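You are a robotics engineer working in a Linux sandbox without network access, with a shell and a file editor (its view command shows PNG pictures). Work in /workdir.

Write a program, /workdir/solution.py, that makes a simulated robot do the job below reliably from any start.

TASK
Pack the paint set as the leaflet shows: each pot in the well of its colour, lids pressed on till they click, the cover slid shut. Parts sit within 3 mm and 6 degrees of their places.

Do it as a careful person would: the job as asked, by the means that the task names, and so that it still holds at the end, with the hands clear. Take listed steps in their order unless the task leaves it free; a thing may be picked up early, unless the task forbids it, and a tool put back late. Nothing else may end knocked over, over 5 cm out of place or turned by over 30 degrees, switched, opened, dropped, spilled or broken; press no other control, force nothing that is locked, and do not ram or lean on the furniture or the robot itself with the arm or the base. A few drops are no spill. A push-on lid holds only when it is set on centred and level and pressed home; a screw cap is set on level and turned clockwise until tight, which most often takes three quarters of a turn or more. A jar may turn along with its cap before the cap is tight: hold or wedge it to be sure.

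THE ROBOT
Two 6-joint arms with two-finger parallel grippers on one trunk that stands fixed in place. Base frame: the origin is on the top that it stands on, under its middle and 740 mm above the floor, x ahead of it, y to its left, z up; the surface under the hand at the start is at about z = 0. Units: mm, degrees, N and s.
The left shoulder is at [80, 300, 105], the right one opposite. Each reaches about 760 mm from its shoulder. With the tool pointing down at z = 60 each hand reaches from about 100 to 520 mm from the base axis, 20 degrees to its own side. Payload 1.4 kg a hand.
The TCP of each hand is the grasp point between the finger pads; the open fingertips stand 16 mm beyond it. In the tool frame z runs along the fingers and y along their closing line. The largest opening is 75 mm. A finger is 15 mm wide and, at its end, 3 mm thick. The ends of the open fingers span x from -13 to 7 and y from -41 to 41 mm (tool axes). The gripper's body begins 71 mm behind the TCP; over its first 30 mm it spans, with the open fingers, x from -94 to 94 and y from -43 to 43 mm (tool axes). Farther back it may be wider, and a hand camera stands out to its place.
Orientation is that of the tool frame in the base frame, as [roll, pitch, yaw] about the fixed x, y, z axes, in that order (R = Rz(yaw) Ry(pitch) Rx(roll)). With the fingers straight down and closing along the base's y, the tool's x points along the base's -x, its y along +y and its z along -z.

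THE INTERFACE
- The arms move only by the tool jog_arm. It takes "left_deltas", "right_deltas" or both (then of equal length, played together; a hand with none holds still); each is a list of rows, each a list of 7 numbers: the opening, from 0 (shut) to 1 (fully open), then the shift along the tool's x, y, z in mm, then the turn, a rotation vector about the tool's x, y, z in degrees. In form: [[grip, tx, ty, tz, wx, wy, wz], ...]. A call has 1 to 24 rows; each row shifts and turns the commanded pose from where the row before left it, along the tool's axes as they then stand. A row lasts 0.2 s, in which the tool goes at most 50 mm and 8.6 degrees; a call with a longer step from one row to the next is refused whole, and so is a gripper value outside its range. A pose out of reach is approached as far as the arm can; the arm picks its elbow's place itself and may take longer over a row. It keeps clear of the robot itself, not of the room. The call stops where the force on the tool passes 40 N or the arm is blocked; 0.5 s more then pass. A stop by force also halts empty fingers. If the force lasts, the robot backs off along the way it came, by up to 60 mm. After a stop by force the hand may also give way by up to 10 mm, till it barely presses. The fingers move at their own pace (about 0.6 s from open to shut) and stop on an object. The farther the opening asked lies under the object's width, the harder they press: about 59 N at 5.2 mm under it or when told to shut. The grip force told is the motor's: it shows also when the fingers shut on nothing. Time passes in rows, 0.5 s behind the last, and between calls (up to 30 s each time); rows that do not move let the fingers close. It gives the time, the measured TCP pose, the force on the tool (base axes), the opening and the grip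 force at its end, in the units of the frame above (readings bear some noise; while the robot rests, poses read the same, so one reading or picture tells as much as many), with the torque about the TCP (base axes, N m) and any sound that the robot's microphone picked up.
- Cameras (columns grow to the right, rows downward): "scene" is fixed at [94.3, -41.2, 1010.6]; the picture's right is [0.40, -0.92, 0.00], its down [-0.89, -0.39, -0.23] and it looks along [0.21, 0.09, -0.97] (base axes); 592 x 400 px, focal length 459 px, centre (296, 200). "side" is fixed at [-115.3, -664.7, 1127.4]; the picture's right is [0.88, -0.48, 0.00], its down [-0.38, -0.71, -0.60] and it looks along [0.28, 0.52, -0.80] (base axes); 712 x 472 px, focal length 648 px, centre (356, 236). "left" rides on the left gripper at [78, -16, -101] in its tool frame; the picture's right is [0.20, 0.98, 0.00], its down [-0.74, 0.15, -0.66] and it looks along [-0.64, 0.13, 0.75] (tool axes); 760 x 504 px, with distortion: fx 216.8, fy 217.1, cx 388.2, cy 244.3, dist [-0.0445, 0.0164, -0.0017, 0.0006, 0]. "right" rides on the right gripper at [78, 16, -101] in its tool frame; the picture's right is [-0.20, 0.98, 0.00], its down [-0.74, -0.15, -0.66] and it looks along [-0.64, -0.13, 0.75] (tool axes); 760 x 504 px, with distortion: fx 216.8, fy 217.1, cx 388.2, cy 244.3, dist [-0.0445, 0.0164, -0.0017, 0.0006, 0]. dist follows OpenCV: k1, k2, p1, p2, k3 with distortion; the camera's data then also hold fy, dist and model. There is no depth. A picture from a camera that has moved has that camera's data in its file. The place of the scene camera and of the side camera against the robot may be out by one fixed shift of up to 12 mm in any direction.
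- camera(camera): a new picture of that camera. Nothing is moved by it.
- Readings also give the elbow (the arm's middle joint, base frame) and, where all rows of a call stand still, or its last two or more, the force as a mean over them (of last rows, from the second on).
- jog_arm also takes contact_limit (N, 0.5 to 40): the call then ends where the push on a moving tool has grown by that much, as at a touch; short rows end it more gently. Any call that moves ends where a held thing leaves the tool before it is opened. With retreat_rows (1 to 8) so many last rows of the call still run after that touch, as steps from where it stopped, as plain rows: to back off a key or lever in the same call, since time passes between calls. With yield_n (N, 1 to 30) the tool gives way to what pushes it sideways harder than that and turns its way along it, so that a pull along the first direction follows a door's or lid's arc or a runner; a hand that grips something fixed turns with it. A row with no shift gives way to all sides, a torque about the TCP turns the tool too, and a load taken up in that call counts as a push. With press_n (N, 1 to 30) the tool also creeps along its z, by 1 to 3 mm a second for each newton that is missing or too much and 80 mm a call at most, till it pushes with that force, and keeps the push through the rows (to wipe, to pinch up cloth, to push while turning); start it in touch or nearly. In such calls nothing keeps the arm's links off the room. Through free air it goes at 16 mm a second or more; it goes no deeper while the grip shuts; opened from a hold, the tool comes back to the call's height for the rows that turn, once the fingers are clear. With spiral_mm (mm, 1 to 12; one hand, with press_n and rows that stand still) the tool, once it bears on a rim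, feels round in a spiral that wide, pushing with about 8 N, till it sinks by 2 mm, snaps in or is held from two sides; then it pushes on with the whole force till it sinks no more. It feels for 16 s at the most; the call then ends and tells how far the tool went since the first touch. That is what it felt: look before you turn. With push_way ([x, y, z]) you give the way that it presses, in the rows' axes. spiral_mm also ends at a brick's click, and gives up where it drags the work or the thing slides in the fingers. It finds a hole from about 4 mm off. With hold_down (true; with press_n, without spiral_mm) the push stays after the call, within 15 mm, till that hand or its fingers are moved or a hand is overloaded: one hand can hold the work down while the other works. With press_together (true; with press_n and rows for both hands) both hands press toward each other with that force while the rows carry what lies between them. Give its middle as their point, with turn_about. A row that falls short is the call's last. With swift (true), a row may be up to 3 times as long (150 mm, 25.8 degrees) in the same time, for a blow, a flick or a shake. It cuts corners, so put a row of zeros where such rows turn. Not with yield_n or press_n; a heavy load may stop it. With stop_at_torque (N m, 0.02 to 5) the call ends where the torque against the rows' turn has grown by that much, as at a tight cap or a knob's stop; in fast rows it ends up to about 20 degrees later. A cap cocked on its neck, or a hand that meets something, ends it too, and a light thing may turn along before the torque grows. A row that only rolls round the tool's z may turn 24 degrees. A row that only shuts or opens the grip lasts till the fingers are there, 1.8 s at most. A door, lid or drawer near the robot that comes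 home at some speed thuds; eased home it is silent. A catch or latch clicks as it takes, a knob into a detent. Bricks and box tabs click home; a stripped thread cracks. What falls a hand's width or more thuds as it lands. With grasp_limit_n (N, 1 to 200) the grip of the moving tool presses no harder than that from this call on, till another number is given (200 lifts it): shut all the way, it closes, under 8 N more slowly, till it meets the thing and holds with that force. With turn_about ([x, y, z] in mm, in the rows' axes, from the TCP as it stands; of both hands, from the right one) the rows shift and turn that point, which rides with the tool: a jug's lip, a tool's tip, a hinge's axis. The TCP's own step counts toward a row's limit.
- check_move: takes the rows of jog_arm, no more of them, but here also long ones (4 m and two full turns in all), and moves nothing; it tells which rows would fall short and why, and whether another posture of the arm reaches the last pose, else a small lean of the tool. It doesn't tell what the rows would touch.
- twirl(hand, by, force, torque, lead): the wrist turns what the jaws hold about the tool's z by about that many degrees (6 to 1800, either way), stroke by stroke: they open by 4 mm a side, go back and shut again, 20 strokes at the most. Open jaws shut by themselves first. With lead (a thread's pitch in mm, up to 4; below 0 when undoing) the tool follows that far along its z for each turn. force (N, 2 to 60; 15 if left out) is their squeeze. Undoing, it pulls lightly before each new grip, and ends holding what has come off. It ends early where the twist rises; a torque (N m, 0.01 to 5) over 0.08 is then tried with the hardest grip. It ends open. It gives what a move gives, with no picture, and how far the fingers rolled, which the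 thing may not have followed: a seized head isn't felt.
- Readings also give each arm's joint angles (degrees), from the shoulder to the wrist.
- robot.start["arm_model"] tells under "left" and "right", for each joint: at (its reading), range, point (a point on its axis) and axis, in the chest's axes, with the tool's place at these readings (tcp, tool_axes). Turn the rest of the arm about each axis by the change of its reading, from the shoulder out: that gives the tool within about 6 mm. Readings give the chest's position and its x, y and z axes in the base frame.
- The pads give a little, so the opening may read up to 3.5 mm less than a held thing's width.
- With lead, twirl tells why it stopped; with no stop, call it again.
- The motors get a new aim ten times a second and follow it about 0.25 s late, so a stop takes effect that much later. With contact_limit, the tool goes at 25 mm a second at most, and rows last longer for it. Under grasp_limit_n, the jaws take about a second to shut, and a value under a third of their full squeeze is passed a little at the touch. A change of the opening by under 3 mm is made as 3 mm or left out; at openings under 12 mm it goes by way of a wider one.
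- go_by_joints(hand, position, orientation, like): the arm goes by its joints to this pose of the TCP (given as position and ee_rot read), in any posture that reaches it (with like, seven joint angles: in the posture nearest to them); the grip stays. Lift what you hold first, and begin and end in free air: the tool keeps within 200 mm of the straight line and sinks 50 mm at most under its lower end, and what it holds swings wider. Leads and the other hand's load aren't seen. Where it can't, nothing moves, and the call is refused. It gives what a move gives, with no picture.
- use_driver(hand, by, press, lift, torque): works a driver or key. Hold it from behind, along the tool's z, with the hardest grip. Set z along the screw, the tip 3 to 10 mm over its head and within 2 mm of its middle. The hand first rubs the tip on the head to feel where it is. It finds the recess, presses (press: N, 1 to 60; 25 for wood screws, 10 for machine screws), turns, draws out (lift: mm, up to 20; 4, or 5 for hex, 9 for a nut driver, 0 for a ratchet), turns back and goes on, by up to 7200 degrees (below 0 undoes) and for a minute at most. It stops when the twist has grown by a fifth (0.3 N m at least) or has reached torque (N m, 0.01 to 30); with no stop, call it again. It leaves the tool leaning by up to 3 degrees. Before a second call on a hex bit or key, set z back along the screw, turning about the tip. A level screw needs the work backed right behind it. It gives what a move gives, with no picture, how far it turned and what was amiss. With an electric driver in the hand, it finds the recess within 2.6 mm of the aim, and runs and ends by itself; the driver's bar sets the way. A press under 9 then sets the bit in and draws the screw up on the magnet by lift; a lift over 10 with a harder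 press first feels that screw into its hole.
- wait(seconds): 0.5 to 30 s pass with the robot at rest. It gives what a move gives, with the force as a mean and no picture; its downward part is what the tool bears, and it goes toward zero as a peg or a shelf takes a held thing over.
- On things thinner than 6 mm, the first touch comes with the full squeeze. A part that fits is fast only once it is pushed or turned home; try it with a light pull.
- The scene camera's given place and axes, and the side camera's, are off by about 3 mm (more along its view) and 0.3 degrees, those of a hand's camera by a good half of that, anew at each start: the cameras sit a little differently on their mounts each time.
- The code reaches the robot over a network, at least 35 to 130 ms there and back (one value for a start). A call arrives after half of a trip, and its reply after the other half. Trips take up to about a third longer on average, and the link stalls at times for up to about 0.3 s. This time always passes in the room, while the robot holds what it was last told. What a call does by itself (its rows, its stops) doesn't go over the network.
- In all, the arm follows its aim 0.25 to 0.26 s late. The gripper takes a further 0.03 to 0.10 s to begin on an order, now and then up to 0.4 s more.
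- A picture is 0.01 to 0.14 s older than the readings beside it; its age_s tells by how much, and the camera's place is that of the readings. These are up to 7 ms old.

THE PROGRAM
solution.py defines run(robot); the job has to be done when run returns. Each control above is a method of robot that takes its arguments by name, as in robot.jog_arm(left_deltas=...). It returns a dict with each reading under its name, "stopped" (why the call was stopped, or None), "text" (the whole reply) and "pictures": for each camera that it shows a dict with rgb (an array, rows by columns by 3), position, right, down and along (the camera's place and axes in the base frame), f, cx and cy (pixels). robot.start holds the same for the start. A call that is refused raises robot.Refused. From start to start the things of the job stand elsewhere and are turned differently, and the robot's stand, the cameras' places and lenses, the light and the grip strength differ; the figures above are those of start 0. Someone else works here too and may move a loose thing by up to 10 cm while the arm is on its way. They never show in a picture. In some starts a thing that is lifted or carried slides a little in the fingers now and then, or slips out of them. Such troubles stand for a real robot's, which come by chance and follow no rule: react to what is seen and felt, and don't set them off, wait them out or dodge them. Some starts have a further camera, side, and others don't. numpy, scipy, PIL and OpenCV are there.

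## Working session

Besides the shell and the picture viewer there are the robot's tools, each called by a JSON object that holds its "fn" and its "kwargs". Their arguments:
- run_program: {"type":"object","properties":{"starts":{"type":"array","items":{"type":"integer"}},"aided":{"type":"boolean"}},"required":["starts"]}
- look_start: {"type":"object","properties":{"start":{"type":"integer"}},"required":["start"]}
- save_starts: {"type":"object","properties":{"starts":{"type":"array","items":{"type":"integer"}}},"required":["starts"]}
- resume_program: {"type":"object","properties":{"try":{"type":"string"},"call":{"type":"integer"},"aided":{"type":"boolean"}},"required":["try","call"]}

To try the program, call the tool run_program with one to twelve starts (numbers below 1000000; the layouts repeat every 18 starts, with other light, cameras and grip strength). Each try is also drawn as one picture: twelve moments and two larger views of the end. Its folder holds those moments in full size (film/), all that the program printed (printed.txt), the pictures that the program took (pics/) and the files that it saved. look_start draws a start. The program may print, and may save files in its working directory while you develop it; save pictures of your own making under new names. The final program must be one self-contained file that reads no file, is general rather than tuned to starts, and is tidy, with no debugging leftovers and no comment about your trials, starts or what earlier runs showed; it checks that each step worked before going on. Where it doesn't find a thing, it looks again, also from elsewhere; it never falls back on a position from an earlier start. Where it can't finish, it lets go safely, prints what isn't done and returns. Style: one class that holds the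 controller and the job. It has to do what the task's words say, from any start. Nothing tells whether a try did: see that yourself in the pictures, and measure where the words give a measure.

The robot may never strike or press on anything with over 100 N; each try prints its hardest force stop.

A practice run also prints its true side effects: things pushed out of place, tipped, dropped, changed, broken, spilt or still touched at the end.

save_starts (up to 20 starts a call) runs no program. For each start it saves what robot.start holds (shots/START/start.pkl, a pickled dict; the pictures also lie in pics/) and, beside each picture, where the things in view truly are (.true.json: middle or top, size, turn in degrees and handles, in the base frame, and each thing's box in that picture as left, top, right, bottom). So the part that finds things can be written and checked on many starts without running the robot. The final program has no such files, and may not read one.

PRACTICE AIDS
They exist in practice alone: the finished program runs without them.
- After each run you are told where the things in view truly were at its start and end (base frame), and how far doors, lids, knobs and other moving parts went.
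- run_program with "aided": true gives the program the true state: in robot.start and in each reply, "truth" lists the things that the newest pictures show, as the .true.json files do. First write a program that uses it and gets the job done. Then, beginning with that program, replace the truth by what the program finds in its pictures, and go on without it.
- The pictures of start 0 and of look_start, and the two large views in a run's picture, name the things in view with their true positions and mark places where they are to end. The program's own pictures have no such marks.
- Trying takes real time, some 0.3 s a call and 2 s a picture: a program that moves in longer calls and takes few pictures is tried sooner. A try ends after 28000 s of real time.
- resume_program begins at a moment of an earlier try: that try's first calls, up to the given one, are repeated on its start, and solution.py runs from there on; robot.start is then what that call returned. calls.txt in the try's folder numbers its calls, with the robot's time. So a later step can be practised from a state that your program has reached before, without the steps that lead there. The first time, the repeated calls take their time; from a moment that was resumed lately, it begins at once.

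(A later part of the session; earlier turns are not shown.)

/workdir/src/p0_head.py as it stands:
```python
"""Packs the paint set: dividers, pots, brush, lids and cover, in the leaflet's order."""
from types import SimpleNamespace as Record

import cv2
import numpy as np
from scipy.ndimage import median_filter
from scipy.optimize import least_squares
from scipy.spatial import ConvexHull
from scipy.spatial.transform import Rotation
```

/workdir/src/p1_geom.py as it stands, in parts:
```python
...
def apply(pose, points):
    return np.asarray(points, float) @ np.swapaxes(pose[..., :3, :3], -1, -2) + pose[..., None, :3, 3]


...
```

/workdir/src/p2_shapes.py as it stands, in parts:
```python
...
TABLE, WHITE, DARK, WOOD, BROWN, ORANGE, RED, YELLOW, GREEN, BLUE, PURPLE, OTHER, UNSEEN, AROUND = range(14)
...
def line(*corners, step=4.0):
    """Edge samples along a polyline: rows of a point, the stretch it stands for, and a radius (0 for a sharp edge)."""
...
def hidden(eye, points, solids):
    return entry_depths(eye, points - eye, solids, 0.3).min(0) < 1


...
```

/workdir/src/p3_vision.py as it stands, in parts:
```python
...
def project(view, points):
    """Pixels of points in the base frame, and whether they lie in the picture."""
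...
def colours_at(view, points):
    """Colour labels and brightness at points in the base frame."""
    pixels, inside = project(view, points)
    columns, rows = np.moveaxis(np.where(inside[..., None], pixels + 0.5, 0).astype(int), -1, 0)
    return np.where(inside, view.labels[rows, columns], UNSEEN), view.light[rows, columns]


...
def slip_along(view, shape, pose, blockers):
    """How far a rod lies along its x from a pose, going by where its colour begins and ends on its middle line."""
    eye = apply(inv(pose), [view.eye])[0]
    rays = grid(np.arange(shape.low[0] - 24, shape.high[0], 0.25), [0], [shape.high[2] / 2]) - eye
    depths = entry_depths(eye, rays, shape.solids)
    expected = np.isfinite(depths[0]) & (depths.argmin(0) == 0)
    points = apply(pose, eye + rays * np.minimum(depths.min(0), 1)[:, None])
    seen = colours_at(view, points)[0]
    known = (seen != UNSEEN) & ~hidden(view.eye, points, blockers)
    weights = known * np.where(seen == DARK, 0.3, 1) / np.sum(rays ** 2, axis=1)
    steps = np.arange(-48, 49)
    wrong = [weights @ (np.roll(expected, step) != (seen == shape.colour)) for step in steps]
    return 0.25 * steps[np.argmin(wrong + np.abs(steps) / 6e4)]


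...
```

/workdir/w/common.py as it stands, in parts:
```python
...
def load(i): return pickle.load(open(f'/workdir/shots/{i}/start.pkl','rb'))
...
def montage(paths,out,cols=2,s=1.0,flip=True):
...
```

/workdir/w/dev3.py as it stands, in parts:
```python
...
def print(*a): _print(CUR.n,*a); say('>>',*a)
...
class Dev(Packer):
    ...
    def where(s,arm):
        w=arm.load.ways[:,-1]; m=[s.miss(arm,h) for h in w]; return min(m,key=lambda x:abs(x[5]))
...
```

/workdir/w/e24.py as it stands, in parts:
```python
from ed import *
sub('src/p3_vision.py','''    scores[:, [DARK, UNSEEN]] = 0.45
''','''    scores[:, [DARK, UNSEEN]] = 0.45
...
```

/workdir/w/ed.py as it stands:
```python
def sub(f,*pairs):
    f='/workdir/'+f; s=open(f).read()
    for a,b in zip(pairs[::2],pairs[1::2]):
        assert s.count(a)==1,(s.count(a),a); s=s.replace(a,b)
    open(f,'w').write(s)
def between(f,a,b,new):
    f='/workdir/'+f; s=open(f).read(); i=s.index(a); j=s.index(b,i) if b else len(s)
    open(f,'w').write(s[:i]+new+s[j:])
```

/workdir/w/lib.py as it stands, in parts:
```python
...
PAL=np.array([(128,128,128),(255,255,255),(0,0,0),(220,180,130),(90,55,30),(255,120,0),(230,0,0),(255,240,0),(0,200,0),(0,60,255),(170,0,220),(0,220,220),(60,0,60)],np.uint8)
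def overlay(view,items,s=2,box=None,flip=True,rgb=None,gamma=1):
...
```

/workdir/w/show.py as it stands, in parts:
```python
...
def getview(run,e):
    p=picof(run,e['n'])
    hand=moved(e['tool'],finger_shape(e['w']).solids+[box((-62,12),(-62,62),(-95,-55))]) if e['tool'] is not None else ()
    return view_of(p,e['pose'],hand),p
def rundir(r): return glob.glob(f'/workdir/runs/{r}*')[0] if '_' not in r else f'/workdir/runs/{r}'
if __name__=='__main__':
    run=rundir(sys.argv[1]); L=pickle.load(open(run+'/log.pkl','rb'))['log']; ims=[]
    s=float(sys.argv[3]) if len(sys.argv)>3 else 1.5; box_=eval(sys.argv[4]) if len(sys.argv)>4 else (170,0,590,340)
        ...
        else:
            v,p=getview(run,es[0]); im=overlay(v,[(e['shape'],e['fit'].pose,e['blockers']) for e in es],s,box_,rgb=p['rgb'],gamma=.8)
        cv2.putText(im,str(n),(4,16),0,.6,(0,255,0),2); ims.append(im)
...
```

{"fn": "run_program", "kwargs": {"starts": [156,157,158,159,160,161,162,163,164,165,166,167]}}

```text
start 156: the program ran to its end; ended at 610 s after 397 calls; force stops 0; side effects: none; picture: runs/043_start156/film.png
truly, at the start (base frame, mm): paint case middle [298.0, 76.0, 26.0], turned -84.0 degrees; long divider middle [300.0, 312.0, 14.0], turned 0.0 degrees; short divider middle [300.0, 277.0, 14.0], turned 0.0 degrees; short divider middle [300.0, 242.0, 14.0], turned 0.0 degrees; short divider middle [300.0, 207.0, 14.0], turned 0.0 degrees; paint pot middle [480.0, -97.0, 16.0], turned -177.0 degrees; paint pot middle [142.0, 193.0, 16.0], turned 157.0 degrees; paint pot middle [52.0, 110.0, 16.0], turned -88.0 degrees; paint pot middle [90.0, -102.0, 16.0], turned -45.0 degrees; chunky brush middle [473.0, 148.0, 6.0], turned -85.0 degrees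; sliding cover middle [337.0, -264.0, 10.0], turned -111.0 degrees; pot lid middle [101.0, 13.0, 6.0], turned 39.0 degrees; pot lid middle [402.0, -104.0, 6.0], turned 25.0 degrees; pot lid middle [210.0, -92.0, 6.0], turned 16.0 degrees; pot lid middle [413.0, -21.0, 6.0], turned 68.0 degrees; umbrella piece middle [363.0, -506.0, 141.0], turned -70.0 degrees
truly, at the end (base frame, mm): paint case middle [295.0, 90.0, 26.0], turned -86.0 degrees; long divider middle [279.0, 89.0, 21.0], turned -86.0 degrees; short divider middle [292.0, 133.0, 21.0], turned 4.0 degrees; short divider middle [295.0, 90.0, 21.0], turned 4.0 degrees; short divider middle [298.0, 47.0, 21.0], turned 4.0 degrees; paint pot middle [311.0, 155.0, 20.0], turned -114.0 degrees; paint pot middle [314.0, 113.0, 20.0], turned 162.0 degrees; paint pot middle [317.0, 69.0, 20.0], turned -96.0 degrees; paint pot middle [320.0, 27.0, 20.0], turned -12.0 degrees; chunky brush middle [258.0, 87.0, 29.0], turned -86.0 degrees; sliding cover middle [296.0, 89.0, 54.0], turned -86.0 degrees; pot lid middle [311.0, 155.0, 35.0], turned 72.0 degrees; pot lid middle [314.0, 113.0, 35.0], turned -16.0 degrees; pot lid middle [317.0, 69.0, 35.0], turned 17.0 degrees; pot lid middle [320.0, 27.0, 35.0], turned 26.0 degrees; large raindrop piece middle [247.0, -505.0, 141.0], turned -105.0 degrees
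255 brush: the brush does not go into its place
397 The paint set is packed.
397 real 1012

start 157: the program ran to its end; ended at 676 s after 395 calls; force stops 0; side effects: none; picture: runs/043_start157/film.png
truly, at the start (base frame, mm): paint case middle [349.0, 104.0, 26.0], turned -179.0 degrees; long divider middle [300.0, 312.0, 14.0], turned 0.0 degrees; short divider middle [300.0, 277.0, 14.0], turned 0.0 degrees; short divider middle [300.0, 242.0, 14.0], turned 0.0 degrees; short divider middle [300.0, 207.0, 14.0], turned 0.0 degrees; paint pot middle [213.0, -137.0, 16.0], turned 64.0 degrees; paint pot middle [241.0, 0.0, 16.0], turned -143.0 degrees; paint pot middle [487.0, -91.0, 16.0], turned -110.0 degrees; paint pot middle [74.0, -83.0, 16.0], turned -100.0 degrees; chunky brush middle [351.0, -129.0, 6.0], turned 73.0 degrees; sliding cover middle [327.0, -338.0, 10.0], turned -29.0 degrees; pot lid middle [175.0, 166.0, 6.0], turned 23.0 degrees; pot lid middle [197.0, -76.0, 6.0], turned -56.0 degrees; pot lid middle [477.0, 14.0, 6.0], turned 179.0 degrees; pot lid middle [439.0, -175.0, 6.0], turned 137.0 degrees; umbrella piece middle [363.0, -506.0, 141.0], turned -70.0 degrees
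truly, at the end (base frame, mm): paint case middle [350.0, 106.0, 26.0], turned -178.0 degrees; long divider middle [349.0, 122.0, 21.0], turned 2.0 degrees; short divider middle [393.0, 108.0, 21.0], turned -88.0 degrees; short divider middle [350.0, 106.0, 21.0], turned -89.0 degrees; short divider middle [307.0, 105.0, 21.0], turned -88.0 degrees; paint pot middle [415.0, 87.0, 20.0], turned 139.0 degrees; paint pot middle [373.0, 87.0, 20.0], turned -80.0 degrees; paint pot middle [287.0, 84.0, 20.0], turned -9.0 degrees; chunky brush middle [348.0, 143.0, 29.0], turned -179.0 degrees; sliding cover middle [348.0, 106.0, 54.0], turned 2.0 degrees; pot lid middle [415.0, 87.0, 35.0], turned 40.0 degrees; pot lid middle [373.0, 87.0, 35.0], turned 21.0 degrees; pot lid middle [330.0, 86.0, 35.0], turned 123.0 degrees; umbrella knob middle [205.0, 480.0, 18.0], turned -90.0 degrees; battery light middle [205.0, 560.0, 21.0], turned -90.0 degrees; umbrella piece middle [254.0, -591.0, 141.0], turned -81.0 degrees
395 The paint set is packed.
395 real 1011

start 158: the program ran to its end; ended at 585 s after 367 calls; force stops 0; side effects: none; picture: runs/043_start158/film.png
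truly, at the start (base frame, mm): paint case middle [296.0, -247.0, 26.0], turned -89.0 degrees; long divider middle [300.0, 12.0, 14.0], turned 0.0 degrees; short divider middle [300.0, -23.0, 14.0], turned 0.0 degrees; short divider middle [300.0, -58.0, 14.0], turned 0.0 degrees; short divider middle [300.0, -93.0, 14.0], turned 0.0 degrees; paint pot middle [123.0, -526.0, 16.0], turned 76.0 degrees; paint pot middle [424.0, -176.0, 16.0], turned -169.0 degrees; paint pot middle [131.0, -401.0, 16.0], turned 7.0 degrees; paint pot middle [245.0, -391.0, 16.0], turned 179.0 degrees; chunky brush middle [118.0, -127.0, 6.0], turned -112.0 degrees; sliding cover middle [386.0, -612.0, 10.0], turned -77.0 degrees; pot lid middle [141.0, -306.0, 6.0], turned 113.0 degrees; pot lid middle [132.0, -184.0, 6.0], turned -63.0 degrees; pot lid middle [329.0, -436.0, 6.0], turned -47.0 degrees; pot lid middle [409.0, -268.0, 6.0], turned 24.0 degrees; roof plate middle [325.0, 205.0, 15.0], turned -90.0 degrees
truly, at the end (base frame, mm): paint case middle [311.0, -253.0, 26.0], turned -89.0 degrees; long divider middle [295.0, -253.0, 21.0], turned 91.0 degrees; short divider middle [310.0, -210.0, 21.0], turned 1.0 degrees; short divider middle [310.0, -253.0, 21.0], turned 1.0 degrees; short divider middle [311.0, -296.0, 21.0], turned 1.0 degrees; paint pot middle [330.0, -188.0, 20.0], turned -119.0 degrees; paint pot middle [331.0, -231.0, 20.0], turned -93.0 degrees; paint pot middle [332.0, -274.0, 20.0], turned -83.0 degrees; paint pot middle [332.0, -317.0, 20.0], turned -63.0 degrees; chunky brush middle [274.0, -254.0, 29.0], turned -89.0 degrees; sliding cover middle [311.0, -254.0, 54.0], turned -89.0 degrees; pot lid middle [332.0, -317.0, 35.0], turned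 37.0 degrees; pot lid middle [332.0, -274.0, 35.0], turned -167.0 degrees; pot lid middle [331.0, -231.0, 35.0], turned -99.0 degrees; pot lid middle [330.0, -188.0, 35.0], turned -49.0 degrees; large raindrop piece middle [247.0, -805.0, 141.0], turned -105.0 degrees
367 The paint set is packed.
367 real 995

start 159: the program ran to its end; ended at 608 s after 373 calls; force stops 0; side effects: none; picture: runs/043_start159/film.png
truly, at the start (base frame, mm): paint case middle [369.0, 61.0, 26.0], turned -179.0 degrees; long divider middle [300.0, 312.0, 14.0], turned 0.0 degrees; short divider middle [300.0, 277.0, 14.0], turned 0.0 degrees; short divider middle [300.0, 242.0, 14.0], turned 0.0 degrees; short divider middle [300.0, 207.0, 14.0], turned 0.0 degrees; paint pot middle [188.0, -103.0, 16.0], turned 41.0 degrees; paint pot middle [406.0, -110.0, 16.0], turned 101.0 degrees; paint pot middle [225.0, -162.0, 16.0], turned -31.0 degrees; paint pot middle [231.0, -40.0, 16.0], turned 172.0 degrees; chunky brush middle [96.0, -105.0, 6.0], turned -108.0 degrees; sliding cover middle [376.0, -296.0, 10.0], turned -4.0 degrees; pot lid middle [154.0, 145.0, 6.0], turned -61.0 degrees; pot lid middle [223.0, -221.0, 6.0], turned 135.0 degrees; pot lid middle [462.0, -117.0, 6.0], turned -118.0 degrees; pot lid middle [286.0, -173.0, 6.0], turned 24.0 degrees; umbrella piece middle [363.0, -506.0, 141.0], turned -70.0 degrees
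truly, at the end (base frame, mm): paint case middle [370.0, 64.0, 26.0], turned -180.0 degrees; long divider middle [370.0, 80.0, 21.0], turned 0.0 degrees; short divider middle [413.0, 64.0, 21.0], turned -90.0 degrees; short divider middle [370.0, 64.0, 21.0], turned -90.0 degrees; short divider middle [327.0, 64.0, 21.0], turned -90.0 degrees; paint pot middle [435.0, 43.0, 20.0], turned 121.0 degrees; paint pot middle [392.0, 44.0, 20.0], turned 130.0 degrees; paint pot middle [349.0, 44.0, 20.0], turned 48.0 degrees; paint pot middle [306.0, 43.0, 20.0], turned -125.0 degrees; chunky brush middle [369.0, 101.0, 29.0], turned -180.0 degrees; sliding cover middle [369.0, 64.0, 54.0], turned -180.0 degrees; pot lid middle [435.0, 43.0, 35.0], turned -29.0 degrees; pot lid middle [306.0, 43.0, 35.0], turned 136.0 degrees; pot lid middle [349.0, 44.0, 35.0], turned -149.0 degrees; pot lid middle [392.0, 44.0, 35.0], turned 85.0 degrees; large raindrop piece middle [247.0, -505.0, 141.0], turned -105.0 degrees
373 The paint set is packed.
373 real 987

start 160: the program ran to its end; ended at 596 s after 368 calls; force stops 0; side effects: none; picture: runs/043_start160/film.png
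truly, at the start (base frame, mm): paint case middle [299.0, -30.0, 26.0], turned -88.0 degrees; long divider middle [300.0, 212.0, 14.0], turned 0.0 degrees; short divider middle [300.0, 177.0, 14.0], turned 0.0 degrees; short divider middle [300.0, 142.0, 14.0], turned 0.0 degrees; short divider middle [300.0, 107.0, 14.0], turned 0.0 degrees; paint pot middle [110.0, 86.0, 16.0], turned 178.0 degrees; paint pot middle [492.0, -379.0, 16.0], turned -12.0 degrees; paint pot middle [480.0, -66.0, 16.0], turned -7.0 degrees; paint pot middle [184.0, -347.0, 16.0], turned 26.0 degrees; chunky brush middle [449.0, 95.0, 6.0], turned -61.0 degrees; sliding cover middle [310.0, -410.0, 10.0], turned -93.0 degrees; pot lid middle [239.0, -240.0, 6.0], turned -92.0 degrees; pot lid middle [295.0, -200.0, 6.0], turned 139.0 degrees; pot lid middle [427.0, -195.0, 6.0], turned 44.0 degrees; pot lid middle [363.0, -266.0, 6.0], turned -12.0 degrees; roof plate middle [325.0, 405.0, 15.0], turned -90.0 degrees
truly, at the end (base frame, mm): paint case middle [298.0, -29.0, 26.0], turned -88.0 degrees; long divider middle [282.0, -29.0, 21.0], turned -88.0 degrees; short divider middle [296.0, 14.0, 21.0], turned 2.0 degrees; short divider middle [298.0, -29.0, 21.0], turned 2.0 degrees; short divider middle [299.0, -72.0, 21.0], turned 2.0 degrees; paint pot middle [316.0, 37.0, 20.0], turned 160.0 degrees; paint pot middle [317.0, -6.0, 20.0], turned 92.0 degrees; paint pot middle [318.0, -49.0, 20.0], turned 47.0 degrees; paint pot middle [320.0, -93.0, 20.0], turned 175.0 degrees; chunky brush middle [261.0, -29.0, 29.0], turned -88.0 degrees; sliding cover middle [298.0, -30.0, 54.0], turned -88.0 degrees; pot lid middle [320.0, -93.0, 35.0], turned 0.0 degrees; pot lid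 middle [316.0, 37.0, 35.0], turned -159.0 degrees; pot lid middle [317.0, -6.0, 35.0], turned 119.0 degrees; pot lid middle [318.0, -49.0, 35.0], turned 80.0 degrees; large raindrop piece middle [247.0, -605.0, 141.0], turned -105.0 degrees
368 The paint set is packed.
368 real 982

start 161: the program ran to its end; ended at 585 s after 379 calls; force stops 0; side effects: none; picture: runs/043_start161/film.png
truly, at the start (base frame, mm): paint case middle [341.0, -384.0, 26.0], turned 106.0 degrees; long divider middle [300.0, -88.0, 14.0], turned 0.0 degrees; short divider middle [300.0, -123.0, 14.0], turned 0.0 degrees; short divider middle [300.0, -158.0, 14.0], turned 0.0 degrees; short divider middle [300.0, -193.0, 14.0], turned 0.0 degrees; paint pot middle [268.0, -525.0, 16.0], turned -98.0 degrees; paint pot middle [481.0, -396.0, 16.0], turned -62.0 degrees; paint pot middle [557.0, -545.0, 16.0], turned 82.0 degrees; paint pot middle [212.0, -458.0, 16.0], turned -171.0 degrees; chunky brush middle [64.0, -544.0, 6.0], turned -74.0 degrees; sliding cover middle [239.0, -727.0, 10.0], turned -158.0 degrees; pot lid middle [141.0, -395.0, 6.0], turned 92.0 degrees; pot lid middle [471.0, -272.0, 6.0], turned 72.0 degrees; pot lid middle [216.0, -584.0, 6.0], turned 153.0 degrees; pot lid middle [444.0, -548.0, 6.0], turned 71.0 degrees; night light base middle [300.0, 285.0, 9.0], turned -90.0 degrees
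truly, at the end (base frame, mm): paint case middle [355.0, -352.0, 26.0], turned -135.0 degrees; long divider middle [343.0, -340.0, 21.0], turned 45.0 degrees; short divider middle [385.0, -321.0, 21.0], turned -45.0 degrees; short divider middle [355.0, -351.0, 21.0], turned -45.0 degrees; short divider middle [324.0, -382.0, 21.0], turned -45.0 degrees; paint pot middle [415.0, -320.0, 20.0], turned -12.0 degrees; paint pot middle [384.0, -350.0, 20.0], turned -7.0 degrees; paint pot middle [354.0, -381.0, 20.0], turned 142.0 degrees; paint pot middle [324.0, -412.0, 20.0], turned -82.0 degrees; chunky brush middle [329.0, -325.0, 29.0], turned -135.0 degrees; sliding cover middle [354.0, -353.0, 54.0], turned -135.0 degrees; pot lid middle [324.0, -412.0, 35.0], turned 122.0 degrees; pot lid middle [415.0, -320.0, 35.0], turned 117.0 degrees; pot lid middle [354.0, -381.0, 35.0], turned -102.0 degrees; pot lid middle [384.0, -350.0, 35.0], turned 146.0 degrees
342 cover: the right arm stopped short (stopped in row 8 (right hand): the held thing left the tool; the commanded pose is now the measured one)
379 The paint set is packed.
379 real 972

start 162: the program ran to its end; ended at 561 s after 352 calls; force stops 0; side effects: none; picture: runs/043_start162/film.png
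truly, at the start (base frame, mm): paint case middle [318.0, 82.0, 26.0], turned -85.0 degrees; long divider middle [300.0, 312.0, 14.0], turned 0.0 degrees; short divider middle [300.0, 277.0, 14.0], turned 0.0 degrees; short divider middle [300.0, 242.0, 14.0], turned 0.0 degrees; short divider middle [300.0, 207.0, 14.0], turned 0.0 degrees; paint pot middle [446.0, -49.0, 16.0], turned 110.0 degrees; paint pot middle [462.0, 154.0, 16.0], turned 57.0 degrees; paint pot middle [353.0, -139.0, 16.0], turned 165.0 degrees; paint pot middle [113.0, 81.0, 16.0], turned 134.0 degrees; chunky brush middle [263.0, -71.0, 6.0], turned 15.0 degrees; sliding cover middle [267.0, -298.0, 10.0], turned -83.0 degrees; pot lid middle [448.0, 254.0, 6.0], turned 48.0 degrees; pot lid middle [59.0, -71.0, 6.0], turned -174.0 degrees; pot lid middle [225.0, -152.0, 6.0], turned 53.0 degrees; pot lid middle [128.0, 14.0, 6.0], turned 124.0 degrees; umbrella piece middle [363.0, -506.0, 141.0], turned -70.0 degrees
truly, at the end (base frame, mm): paint case middle [318.0, 82.0, 26.0], turned -84.0 degrees; long divider middle [302.0, 80.0, 21.0], turned -84.0 degrees; short divider middle [314.0, 125.0, 21.0], turned 6.0 degrees; short divider middle [318.0, 82.0, 21.0], turned 6.0 degrees; short divider middle [322.0, 39.0, 21.0], turned 6.0 degrees; paint pot middle [336.0, 105.0, 20.0], turned -10.0 degrees; paint pot middle [340.0, 62.0, 20.0], turned 143.0 degrees; paint pot middle [345.0, 19.0, 20.0], turned 129.0 degrees; chunky brush middle [281.0, 79.0, 29.0], turned -84.0 degrees; sliding cover middle [318.0, 80.0, 54.0], turned -84.0 degrees; pot lid middle [345.0, 19.0, 35.0], turned -37.0 degrees; pot lid middle [336.0, 105.0, 35.0], turned 118.0 degrees; pot lid middle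 [340.0, 62.0, 35.0], turned 115.0 degrees; large raindrop piece middle [247.0, -505.0, 141.0], turned -105.0 degrees; umbrella piece middle [254.0, -591.0, 141.0], turned -81.0 degrees; cap bead middle [187.0, 610.0, 9.0], turned -90.0 degrees
352 The paint set is packed.
352 real 952

start 163: the program ran to its end; ended at 578 s after 340 calls; force stops 0; side effects: none; picture: runs/043_start163/film.png
truly, at the start (base frame, mm): paint case middle [405.0, -131.0, 26.0], turned -76.0 degrees; long divider middle [300.0, 112.0, 14.0], turned 0.0 degrees; short divider middle [300.0, 77.0, 14.0], turned 0.0 degrees; short divider middle [300.0, 42.0, 14.0], turned 0.0 degrees; short divider middle [300.0, 7.0, 14.0], turned 0.0 degrees; paint pot middle [198.0, -289.0, 16.0], turned -5.0 degrees; paint pot middle [472.0, -283.0, 16.0], turned 24.0 degrees; paint pot middle [471.0, -453.0, 16.0], turned 55.0 degrees; paint pot middle [119.0, -156.0, 16.0], turned 31.0 degrees; chunky brush middle [260.0, -144.0, 6.0], turned 112.0 degrees; sliding cover middle [182.0, -515.0, 10.0], turned -66.0 degrees; pot lid middle [278.0, -290.0, 6.0], turned -139.0 degrees; pot lid middle [145.0, -223.0, 6.0], turned 53.0 degrees; pot lid middle [515.0, -372.0, 6.0], turned 60.0 degrees; pot lid middle [363.0, -367.0, 6.0], turned 88.0 degrees; roof plate middle [325.0, 305.0, 15.0], turned -90.0 degrees
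truly, at the end (base frame, mm): paint case middle [404.0, -132.0, 26.0], turned -77.0 degrees; long divider middle [389.0, -136.0, 21.0], turned 103.0 degrees; short divider middle [394.0, -90.0, 21.0], turned 13.0 degrees; short divider middle [404.0, -132.0, 21.0], turned 13.0 degrees; short divider middle [414.0, -174.0, 21.0], turned 13.0 degrees; paint pot middle [409.0, -64.0, 20.0], turned -51.0 degrees; paint pot middle [419.0, -107.0, 20.0], turned 126.0 degrees; paint pot middle [428.0, -148.0, 20.0], turned 171.0 degrees; paint pot middle [439.0, -190.0, 20.0], turned -62.0 degrees; chunky brush middle [368.0, -140.0, 29.0], turned -77.0 degrees; sliding cover middle [405.0, -133.0, 54.0], turned -77.0 degrees; pot lid middle [419.0, -107.0, 35.0], turned -20.0 degrees; pot lid middle [409.0, -64.0, 35.0], turned -24.0 degrees; pot lid middle [439.0, -190.0, 35.0], turned 179.0 degrees; pot lid middle [428.0, -148.0, 35.0], turned -169.0 degrees; large raindrop piece middle [247.0, -705.0, 141.0], turned -105.0 degrees
340 The paint set is packed.
340 real 931

start 164: the program ran to its end; ended at 609 s after 368 calls; force stops 0; side effects: none; picture: runs/043_start164/film.png
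truly, at the start (base frame, mm): paint case middle [321.0, -56.0, 26.0], turned 92.0 degrees; long divider middle [300.0, 212.0, 14.0], turned 0.0 degrees; short divider middle [300.0, 177.0, 14.0], turned 0.0 degrees; short divider middle [300.0, 142.0, 14.0], turned 0.0 degrees; short divider middle [300.0, 107.0, 14.0], turned 0.0 degrees; paint pot middle [207.0, -370.0, 16.0], turned -120.0 degrees; paint pot middle [481.0, -31.0, 16.0], turned 176.0 degrees; paint pot middle [472.0, -117.0, 16.0], turned -125.0 degrees; paint pot middle [300.0, -259.0, 16.0], turned 61.0 degrees; chunky brush middle [171.0, -170.0, 6.0], turned -44.0 degrees; sliding cover middle [385.0, -420.0, 10.0], turned 124.0 degrees; pot lid middle [433.0, 80.0, 6.0], turned -133.0 degrees; pot lid middle [98.0, -26.0, 6.0], turned -99.0 degrees; pot lid middle [438.0, -261.0, 6.0], turned -15.0 degrees; pot lid middle [439.0, -178.0, 6.0], turned -164.0 degrees; roof plate middle [325.0, 405.0, 15.0], turned -90.0 degrees
truly, at the end (base frame, mm): paint case middle [337.0, -49.0, 26.0], turned 166.0 degrees; long divider middle [341.0, -33.0, 21.0], turned -14.0 degrees; short divider middle [378.0, -60.0, 21.0], turned -104.0 degrees; short divider middle [337.0, -49.0, 21.0], turned -104.0 degrees; short divider middle [295.0, -38.0, 21.0], turned -104.0 degrees; paint pot middle [395.0, -84.0, 20.0], turned -76.0 degrees; paint pot middle [354.0, -73.0, 20.0], turned 90.0 degrees; paint pot middle [312.0, -63.0, 20.0], turned -176.0 degrees; paint pot middle [270.0, -53.0, 20.0], turned 31.0 degrees; chunky brush middle [346.0, -13.0, 29.0], turned 166.0 degrees; sliding cover middle [336.0, -48.0, 54.0], turned 166.0 degrees; pot lid middle [312.0, -63.0, 35.0], turned -117.0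 degrees; pot lid middle [395.0, -84.0, 35.0], turned 112.0 degrees; pot lid middle [354.0, -73.0, 35.0], turned -30.0 degrees; pot lid middle [270.0, -53.0, 35.0], turned 166.0 degrees; large raindrop piece middle [247.0, -605.0, 141.0], turned -105.0 degrees
368 The paint set is packed.
368 real 947

start 165: the program ran to its end; ended at 685 s after 388 calls; force stops 0; side effects: none; picture: runs/043_start165/film.png
truly, at the start (base frame, mm): paint case middle [353.0, 33.0, 26.0], turned -12.0 degrees; long divider middle [300.0, 312.0, 14.0], turned 0.0 degrees; short divider middle [300.0, 277.0, 14.0], turned 0.0 degrees; short divider middle [300.0, 242.0, 14.0], turned 0.0 degrees; short divider middle [300.0, 207.0, 14.0], turned 0.0 degrees; paint pot middle [205.0, -143.0, 16.0], turned -36.0 degrees; paint pot middle [550.0, -218.0, 16.0], turned 151.0 degrees; paint pot middle [202.0, -70.0, 16.0], turned 116.0 degrees; paint pot middle [93.0, -64.0, 16.0], turned -150.0 degrees; chunky brush middle [147.0, 190.0, 6.0], turned -109.0 degrees; sliding cover middle [271.0, -346.0, 10.0], turned -3.0 degrees; pot lid middle [244.0, -198.0, 6.0], turned 82.0 degrees; pot lid middle [397.0, -121.0, 6.0], turned 144.0 degrees; pot lid middle [327.0, -139.0, 6.0], turned -156.0 degrees; pot lid middle [420.0, -197.0, 6.0], turned 144.0 degrees; umbrella piece middle [363.0, -506.0, 141.0], turned -70.0 degrees
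truly, at the end (base frame, mm): paint case middle [366.0, 27.0, 26.0], turned -58.0 degrees; long divider middle [352.0, 18.0, 21.0], turned -58.0 degrees; short divider middle [342.0, 63.0, 21.0], turned 32.0 degrees; short divider middle [365.0, 27.0, 21.0], turned 32.0 degrees; short divider middle [388.0, -10.0, 21.0], turned 32.0 degrees; paint pot middle [349.0, 92.0, 20.0], turned -16.0 degrees; paint pot middle [371.0, 57.0, 20.0], turned -120.0 degrees; paint pot middle [394.0, 20.0, 20.0], turned 133.0 degrees; paint pot middle [417.0, -16.0, 20.0], turned -70.0 degrees; chunky brush middle [334.0, 7.0, 29.0], turned -58.0 degrees; sliding cover middle [367.0, 26.0, 54.0], turned 122.0 degrees; pot lid middle [349.0, 92.0, 35.0], turned 98.0 degrees; pot lid middle [371.0, 57.0, 35.0], turned -139.0 degrees; pot lid middle [417.0, -16.0, 35.0], turned -79.0 degrees; pot lid middle [394.0, 20.0, 35.0], turned -124.0 degrees; large raindrop piece middle [247.0, -505.0, 141.0], turned -105.0 degrees
388 The paint set is packed.
388 real 1038

start 166: the program ran to its end; ended at 634 s after 388 calls; force stops 0; side effects: none; picture: runs/043_start166/film.png
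truly, at the start (base frame, mm): paint case middle [391.0, 25.0, 26.0], turned -154.0 degrees; long divider middle [300.0, 312.0, 14.0], turned 0.0 degrees; short divider middle [300.0, 277.0, 14.0], turned 0.0 degrees; short divider middle [300.0, 242.0, 14.0], turned 0.0 degrees; short divider middle [300.0, 207.0, 14.0], turned 0.0 degrees; paint pot middle [430.0, -252.0, 16.0], turned -174.0 degrees; paint pot middle [54.0, -138.0, 16.0], turned -14.0 degrees; paint pot middle [122.0, -63.0, 16.0], turned 40.0 degrees; paint pot middle [453.0, -126.0, 16.0], turned -20.0 degrees; chunky brush middle [91.0, 177.0, 6.0], turned -168.0 degrees; sliding cover middle [306.0, -292.0, 10.0], turned 93.0 degrees; pot lid middle [70.0, 130.0, 6.0], turned 4.0 degrees; pot lid middle [379.0, -154.0, 6.0], turned 122.0 degrees; pot lid middle [214.0, -128.0, 6.0], turned -140.0 degrees; pot lid middle [212.0, -65.0, 6.0], turned -75.0 degrees; umbrella piece middle [363.0, -506.0, 141.0], turned -70.0 degrees
truly, at the end (base frame, mm): paint case middle [390.0, 27.0, 26.0], turned -154.0 degrees; long divider middle [383.0, 41.0, 21.0], turned 26.0 degrees; short divider middle [428.0, 46.0, 21.0], turned -64.0 degrees; short divider middle [390.0, 27.0, 21.0], turned -64.0 degrees; short divider middle [351.0, 8.0, 21.0], turned -64.0 degrees; paint pot middle [457.0, 38.0, 20.0], turned -147.0 degrees; paint pot middle [417.0, 19.0, 20.0], turned -48.0 degrees; paint pot middle [379.0, 0.0, 20.0], turned -10.0 degrees; paint pot middle [342.0, -19.0, 20.0], turned -19.0 degrees; chunky brush middle [374.0, 60.0, 29.0], turned -154.0 degrees; sliding cover middle [389.0, 26.0, 54.0], turned 26.0 degrees; pot lid middle [417.0, 19.0, 35.0], turned 75.0 degrees; pot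 lid middle [342.0, -19.0, 35.0], turned 118.0 degrees; pot lid middle [379.0, 0.0, 35.0], turned -53.0 degrees; pot lid middle [457.0, 38.0, 35.0], turned 12.0 degrees; umbrella knob middle [205.0, 480.0, 18.0], turned -90.0 degrees
388 The paint set is packed.
388 real 987

start 167: the program ran to its end; ended at 647 s after 388 calls; force stops 0; side effects: none; picture: runs/043_start167/film.png
truly, at the start (base frame, mm): paint case middle [392.0, -42.0, 26.0], turned 7.0 degrees; long divider middle [300.0, 212.0, 14.0], turned 0.0 degrees; short divider middle [300.0, 177.0, 14.0], turned 0.0 degrees; short divider middle [300.0, 142.0, 14.0], turned 0.0 degrees; short divider middle [300.0, 107.0, 14.0], turned 0.0 degrees; paint pot middle [230.0, -191.0, 16.0], turned 133.0 degrees; paint pot middle [411.0, -167.0, 16.0], turned 44.0 degrees; paint pot middle [307.0, -171.0, 16.0], turned -164.0 degrees; paint pot middle [303.0, -263.0, 16.0], turned 172.0 degrees; chunky brush middle [126.0, -43.0, 6.0], turned -123.0 degrees; sliding cover middle [310.0, -429.0, 10.0], turned -7.0 degrees; pot lid middle [240.0, -1.0, 6.0], turned -15.0 degrees; pot lid middle [403.0, 80.0, 6.0], turned -8.0 degrees; pot lid middle [182.0, -257.0, 6.0], turned 34.0 degrees; pot lid middle [464.0, -284.0, 6.0], turned -27.0 degrees; roof plate middle [325.0, 405.0, 15.0], turned -90.0 degrees
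truly, at the end (base frame, mm): paint case middle [388.0, -23.0, 26.0], turned -90.0 degrees; long divider middle [372.0, -23.0, 21.0], turned -90.0 degrees; short divider middle [388.0, 20.0, 21.0], turned 0.0 degrees; short divider middle [388.0, -23.0, 21.0], turned 0.0 degrees; short divider middle [388.0, -66.0, 21.0], turned 0.0 degrees; paint pot middle [408.0, 41.0, 20.0], turned 153.0 degrees; paint pot middle [408.0, -2.0, 20.0], turned 121.0 degrees; paint pot middle [408.0, -45.0, 20.0], turned -108.0 degrees; paint pot middle [408.0, -88.0, 20.0], turned -114.0 degrees; chunky brush middle [351.0, -24.0, 29.0], turned -90.0 degrees; sliding cover middle [388.0, -25.0, 54.0], turned 90.0 degrees; pot lid middle [408.0, -2.0, 35.0], turned -61.0 degrees; pot lid middle [408.0, 41.0, 35.0], turned -68.0 degrees; pot lid middle [408.0, -88.0, 35.0], turned 123.0 degrees; pot lid middle [408.0, -45.0, 35.0], turned 47.0 degrees; large raindrop piece middle [247.0, -605.0, 141.0], turned -105.0 degrees
388 The paint set is packed.
388 real 1013
```

```bash
cd /workdir; sed -n '/# mark brush/,/# mark lid of the red/p' runs/043_start156/dev.txt | cut -c1-190; sed -n '/# mark cover/,$p' runs/043_start161/dev.txt | cut -c1-150 | head -12
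```

```text
214 # mark brush
214 == brush left lean 18 hold 0 val 0.58 from [476 148   0 -84] goal None case [298  78  -2 -84]
221   spot brush OK 131 0.8 [-2.  -5.9 -2.1  0.   2.1 -0.8] z -2.1
223   spot brush OK 131 0.86 [ 3.2  0.3 -2.6  0.  -1.3 -0.1] z -4.9
227   load 60 0.94 [-0.9  0.4 -0.6  0.   0.2 -0. ] k0 [0. 4. 5.] w 10.8
229   spot case OK 857 0.81 [ 4.6 -0.5  2.4  0.  -0.   0.2] z 0.6
229   watch [-5.2 -1.2 41.9 -0.5  0.5 -0.1] case 857 0.81 4.9 | load 61 0.96 [-0.9 -0.2  0.8 -0.   0.3 -0.1] k0 [0. 4. 5.] w 10.8 trim [ 0.6 -0.2  0.5]
231   watch [-1.2  0.1 12.  -0.5  0.2  0.4] case 732 0.8 0.4 | load 59 0.81 [-0.9  0.2  1.4  0.   0.   0.3] k0 [ 0.  8. 10.] w 10.8 trim [ 0.8 -0.6  1.2]
232   push [ 0.2  0.1 -1.2 -0.2  0.3 -0.1] F [0.8, 0.1, 5.4]
233   watch [ 8.6  0.7 -2.  -0.1  0.2  0. ] case 654 0.83 0.4 | load 56 0.71 [ 7.7  0.6  0.3  0.1 -0.1  0.3] k0 [0. 3. 6.] w 10.8 trim [ 0.8 -0.6  1.2]
235   watch [-1.2  0.6 15.5  0.   0.5 -0.3] case 716 0.8 1.4 | load 56 0.72 [-4.6  0.2  1.5  0.   0.1  0.3] k0 [ 0. 14. 17.] w 10.8 trim [0.  0.  0.4]
236   push [-2.6  0.  -1.4 -0.4  0.4  0.1] F [-0.9, 0.9, 4.8]
237   watch [-2.7  0.5 -1.6 -0.4  0.2  0.1] case 580 0.81 0.5 | load 34 0.94 [ 0.1  0.4  0.8  0.1 -0.1  0.2] k0 [0. 1. 0.] w 10.8 trim [0.  0.  0.4]
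239   watch [-4.4 -0.4 17.  -0.  -1.6 -0.5] case 726 0.8 0.6 | load 59 0.82 [-5.4 -0.4  3.9 -0.1 -1.5 -0.2] SLIDk2 [ 0. 21. 22.] w 10.8 trim [-0.1  0.4 -0.1]
240   push [-1.7 -1.1  0.7  0.  -0.1  0.1] F [1.3, 0.4, 6.9]
241   watch [ 6.6 -0.3  0.7  0.1 -0.2  0.3] case 633 0.83 1.0 | load 51 0.69 [ 3.7 -0.2  3.7 -0.  -1.6 -0.1] SLIDk1 [12. 13. 17.] w 10.8 trim [-0.1  0.4 -0.1]
243   watch [-2.2  0.1 12.9  0.3 -0.  -0.3] case 680 0.8 2.1 | load 54 0.67 [-8.6 -0.3  3.5 -0.  -1.6 -0.2] SLIDk1 [ 9. 11. 11.] w 10.8 trim [-0.5  0.2 -0.3]
244   push [-1.6 -0.5 -0.3 -0.1 -0.1  0. ] F [-0.6, 1.3, 6.2]
245   watch [ 3.8  0.5 -2.4  0.1  1.3  0.6] case 589 0.81 0.4 | load 38 0.86 [-0.1  0.5  0.7  0.1 -0.1  0.4] k0 [-8. -7. -8.] w 10.8 trim [-0.5  0.2 -0.3]
247   watch [-1.8 -0.8 15.4  0.1 -1.2 -0.5] case 669 0.8 0.8 | load 52 0.73 [-2.8 -0.4  4.  -0.1 -1.5 -0.1] SLIDk1 [16. 17. 17.] w 10.8 trim [-0.7  0.3 -0.3]
248   push [-1.4  0.1  3.7  0.4 -0.8  0. ] F [-0.8, 0.2, 6.9]
249   watch [ 7.9  0.5  4.9  0.3 -0.8 -0.5] case 599 0.81 1.3 | load 42 0.72 [ 3.3 -0.9  4.2 -0.1 -1.3 -0.8] SLIDk1 [13. 19. 20.] w 10.8 trim [-0.7  0.3 -0.3]
251   watch [ 6.   1.3 10.7  0.7  0.5  0.1] case 654 0.81 3.2 | load 46 0.66 [-6.9 -0.   0.8 -0.   0.2 -0.5] k0 [ 7. 14. 15.] w 10.8 trim [-1.6  1.8 -0.8]
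252   push [ 4.7  2.6  6.   1.2 -2.8 -0.5] F [1.7, -5.6, 3.9]
253   watch [17.2  3.   7.1  1.1 -3.  -0.2] case 614 0.82 1.8 | load 38 0.58 [11.1 -0.   0.3 -0.   0.1 -0.3] k0 [ 6. 10. 10.] w 10.8 trim [-1.6  1.8 -0.8]
255   spot case OK 676 0.81 [-10.   -1.2   0.7   0.   -0.   -1.6] z 0.4
255   watch [-1.3  2.1 18.8  1.  -3.3  0.5] case 676 0.81 12.0 | load 48 0.61 [-18.3  -0.9   4.   -0.1  -1.3  -1. ] SLIDk1 [10. 20. 22.] w 10.8 trim [-2.6  3.4 -1.5]
255 >> brush: the brush does not go into its place
263 == brush left lean 0 hold 0 val 0.72 from [ 126  127    0 -120] goal None case [295  88   0 -86]
265   spot brush OK 128 0.88 [-11.5   2.4   2.   -0.   -0.3   0.9] z 2.0
267   spot brush OK 123 0.9 [ 0.8  0.6 -0.1  0.   0.2  0.3] z 1.9
271   load 56 0.93 [ 0.8  0.2 -0.5  0.  -0.  -0.2] k0 [0. 4. 5.] w 11.2
273   watch [-0.1 -1.6 42.9  0.2  0.2 -0.3] case 805 0.82 0.7 | load 57 0.88 [-0.2 -0.3  0.6 -0.   0.1 -0.3] k0 [0. 2. 2.] w 11.2 trim [-0.   0.1  0.4]
275   watch [-2.5  0.7 11.9 -0.2  0.5  0.9] case 696 0.81 0.6 | load 59 0.93 [-0.1  0.5  0.4  0.  -0.1  0.4] k0 [ 0. -1. -3.] w 11.2 trim [ 0.2 -0.6  1. ]
276   push [-0.7 -0.4 -1.2 -0.2  0.5 -0.1] F [0.7, 0.1, 5.3]
277   watch [-2.   0.7 -1.7 -0.3  0.6  0.4] case 656 0.83 2.7 | load 59 0.85 [-0.1  0.6  0.   0.  -0.1  0.5] k0 [ 0.  1. 14.] w 11.2 trim [ 0.2 -0.6  1. ]
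279   watch [ 2.4  1.4 14.1  0.2 -0.1 -0.1] case 714 0.8 1.4 | load 59 0.89 [-0.2  0.5  0.4  0.  -0.1  0.4] k0 [ 0. -1.  1.] w 11.2 trim [-0.3 -0.2  0.5]
280   push [ 0.5  0.7 -1.6  0.2  0.2  0.3] F [-2.0, 1.0, 3.5]
281   watch [ 0.5 -0.4 -0.9 -0.   0.1  0.1] case 670 0.81 1.5 | load 59 0.85 [-0.2  0.6  0.2  0.  -0.   0.5] k0 [0. 2. 2.] w 11.2 trim [-0.3 -0.2  0.5]
284 # mark lid of the red pot
333 # mark cover
333 == cover right lean 18 hold 0 val 0.91 from [ 243 -722    0   22] goal None case [ 358 -347    0 -135]
335   spot cover OK 290 0.96 [ 5.  -2.4 -0.3 -0.2 -0.2  0.2] z -0.3
337   spot cover OK 278 0.95 [-0.4 -0.2 -0.5  0.  -0.4 -0. ] z -0.8
341   load 247 0.95 [-0.  -0.3  0.  -0.   0.   0.1] k0 [0. 0. 0.] w 13.3
342   !! jog_arm stopped in row 8 (right hand): the held thing left the tool; the commanded pose is now the measured one None ['stopped in row 8 (righ
342 >> cover: the right arm stopped short (stopped in row 8 (right hand): the held thing left the tool; the commanded pose is now the measured one)
348   locate case 1 0.7 [ 359 -344    0 -135]
348   locate cover 1 0.85 None
350   locate cover 3 0.85 [ 257 -580    0   32]
350 == cover right lean 6 hold 0 val 0.87 from [ 257 -580    0   32] goal None case [ 359 -344    0 -135]
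353   spot cover OK 283 0.83 [-0.6 -0.4  0.4 -0.2 -0.4 -0.1] z 0.4
```

```bash
cd /workdir/w; cat > br13.py <<'E'
from show import *
run=rundir(sys.argv[1]); L=pickle.load(open(run+'/log.pkl','rb'))['log']; ims=[]
for n in map(int,sys.argv[2].split(',')):
    es=[e for e in L if e['n']==n and e['shape'].colour==PURPLE]; e=es[1] if len(es)>1 else es[0]
    v,p=getview(run,e); P=e['prior']
    c=project(v,apply(P,[[0,0,6]]))[0][0].astype(int); x0,y0=np.clip(c-(70,130),0,v.size-(140,260)); bx=(x0,y0,x0+140,y0+260)
    a=overlay(v,[(e['shape'],P,e['blockers'])],2,bx,rgb=p['rgb'],gamma=.8); b=overlay(v,[],2,bx,rgb=PAL[v.labels])
    cv2.putText(a,str(n),(4,16),0,.6,(0,255,0),2); ims.append(np.vstack([a,b]))
    print(n,slip_along(v,e['shape'],P,e['blockers']),[round(x['fit'].score) for x in es],[x['fit'].count for x in es])
montage(ims,'m.png',len(ims),1,False)
E
python br13.py 043_start156 229,231,233,235,237,241
```

```text
229 -0.25 [77, 78, 78, 78, 82, 83] [60, 61, 61, 61, 60, 60]
231 4.0 [52, 66, 66, 66, 74, 76] [56, 59, 59, 59, 58, 59]
233 8.75 [54, 51, 54, 54, 57, 60] [56, 39, 56, 56, 55, 44]
235 -4.5 [52, 41, 52, 52, 66, 68] [56, 54, 56, 56, 51, 52]
237 0.0 [43, 43, 43, 43, 43, 43] [34, 34, 34, 34, 32, 32]
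241 9.5 [51, 49, 39, 51, 52, 57] [51, 37, 51, 51, 51, 39]
```

View /workdir/w/m.png

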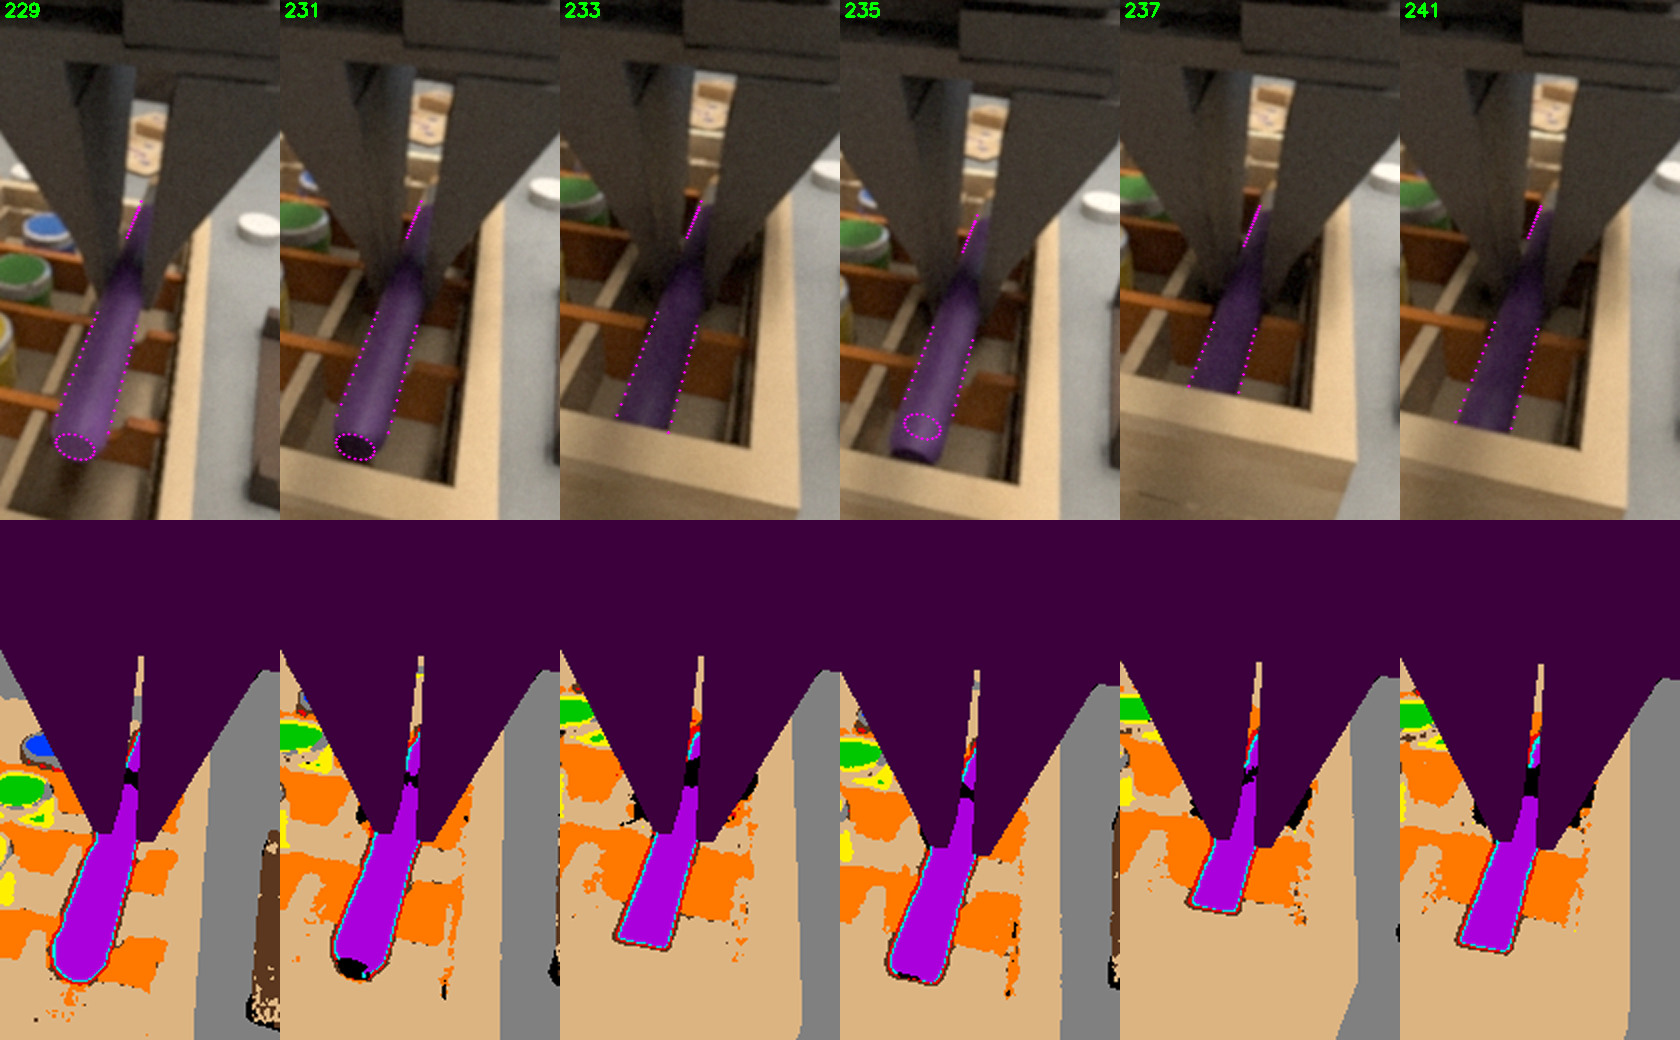

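```bash
cd /workdir/w; cat > e25.py <<'E'
from ed import *
sub('src/p3_vision.py','''    seen = colours_at(view, points)[0]
    known = (seen != UNSEEN) & ~hidden(view.eye, points, blockers)
    weights = known * np.where(seen == DARK, 0.3, 1) / np.sum(rays ** 2, axis=1)
''','''    seen, nearness = colours_at(view, points)[0], 1 / np.sum(rays ** 2, axis=1)
    covered = binary_dilation(hidden(view.eye, points, blockers), iterations=12)
    if covered[max(np.flatnonzero(expected)[[0, -1]], key=lambda end: nearness[end])]:
        return 0.0
    weights = ((seen != UNSEEN) & ~covered) * np.where(seen == DARK, 0.3, 1) * nearness
''','''going by where its colour begins and ends on its middle line."""''','''by where its colour ends on its middle line; 0 if that is covered."""''')
sub('src/p0_head.py','import median_filter','import binary_dilation, median_filter')
E
cp ../src/p3_vision.py p3_before.py; python e25.py; cat > br14.py <<'E'
from show import *
G=dict(globals()); exec(open('p3_before.py').read(),G); old=G['slip_along']
import re
for run in sorted(glob.glob('/workdir/runs/04[123]_*')):
    L=pickle.load(open(run+'/log.pkl','rb'))['log']; out=[]
    ns=[int(l.split()[0]) for l in open(run+'/dev.txt') if re.match(r'\d+ +(watch|load)',l)]
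    for n in ns:
        es=[e for e in L if e['n']==n and e['shape'].colour==PURPLE]
        if len(es)<6: continue
        e=es[1]; v,p=getview(run,e); P=e['prior']
        a,b=old(v,e['shape'],P,e['blockers']),slip_along(v,e['shape'],P,e['blockers'])
        acc=es[0]['fit'].score>es[1]['fit'].score+2
        out.append('%g%s%s'%(a,'*'*int(acc),'' if a==b else '>%g'%b))
    print(run[-3:],' '.join(out))
E
python br14.py
```

```text
134 1* -0.25 -0.25 -0.25
135 -1.5* -0.25 1.5 3.5>0
136 0.5 -0.25 -0.25 -0.75 -0.75 -0.75
137 
138 -0.25 0.25 4.5>0 8>0
139 0 0.75 0 0 0 0 0
140 
141 -2 -1.25 0.25 0.25 -0.25
142 -0.5 0.25 3.25 4.25>0
143 0.25 -0.25 -0.25 -0.25
144 -0.75 0 2.5 2.5>0
146 1.5* 0.25 0.25 0
137 0 0 -0.25 -0.75 -0.75
140 -0.25 -0.5 -0.5 -0.5
145 0.25 0.5 1.5 2
147 0 0 0 0
148 -1 -0.5 0 0 0
149 -0.5 -0.5 -0.5 -0.5
150 0 0.5 1 1
151 -0.75 -0.5 -0.5 -0.5
152 -0.25 0.25 -0.5 -0.5 -0.5 -0.5 -0.25 0 -0.25
153 -0.25 -0.25 3.5 4.75>0
154 0 -0.75 -0.75 -0.75
155 -0.25 0 -0.5 -0.5 -0.5 -0.5 -0.5
156 -1 -0.25 4>0 8.75*>0 -4.5*>-4.25 0 -0.75 9.5*>0 -2.75*>-1.25 0 3.25*>0 9.25*>0 -7*>-5.75 11*>0 -11.75*>-10 0.75 0.75 0.75 1.25 0.75 1.25
157 -0.5 1 0 0 0
158 -0.5 -0.25 -0.25 -0.75
159 -1.25 0.75 0 0 0 0 0
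160 0.25 0.25 3 4>0
161 0.25 0.75 -0.25 -0.25 -0.25
162 -0.25 0 3.25 3.25>0
163 0.25 0.75 1.5 2 1.5 2
164 1 0.25 0.25 0.25
165 0 0 0 0
166 -0.25 -0.75 0 0 0
167 0.25 -0.5 -0.5 -0.5
```

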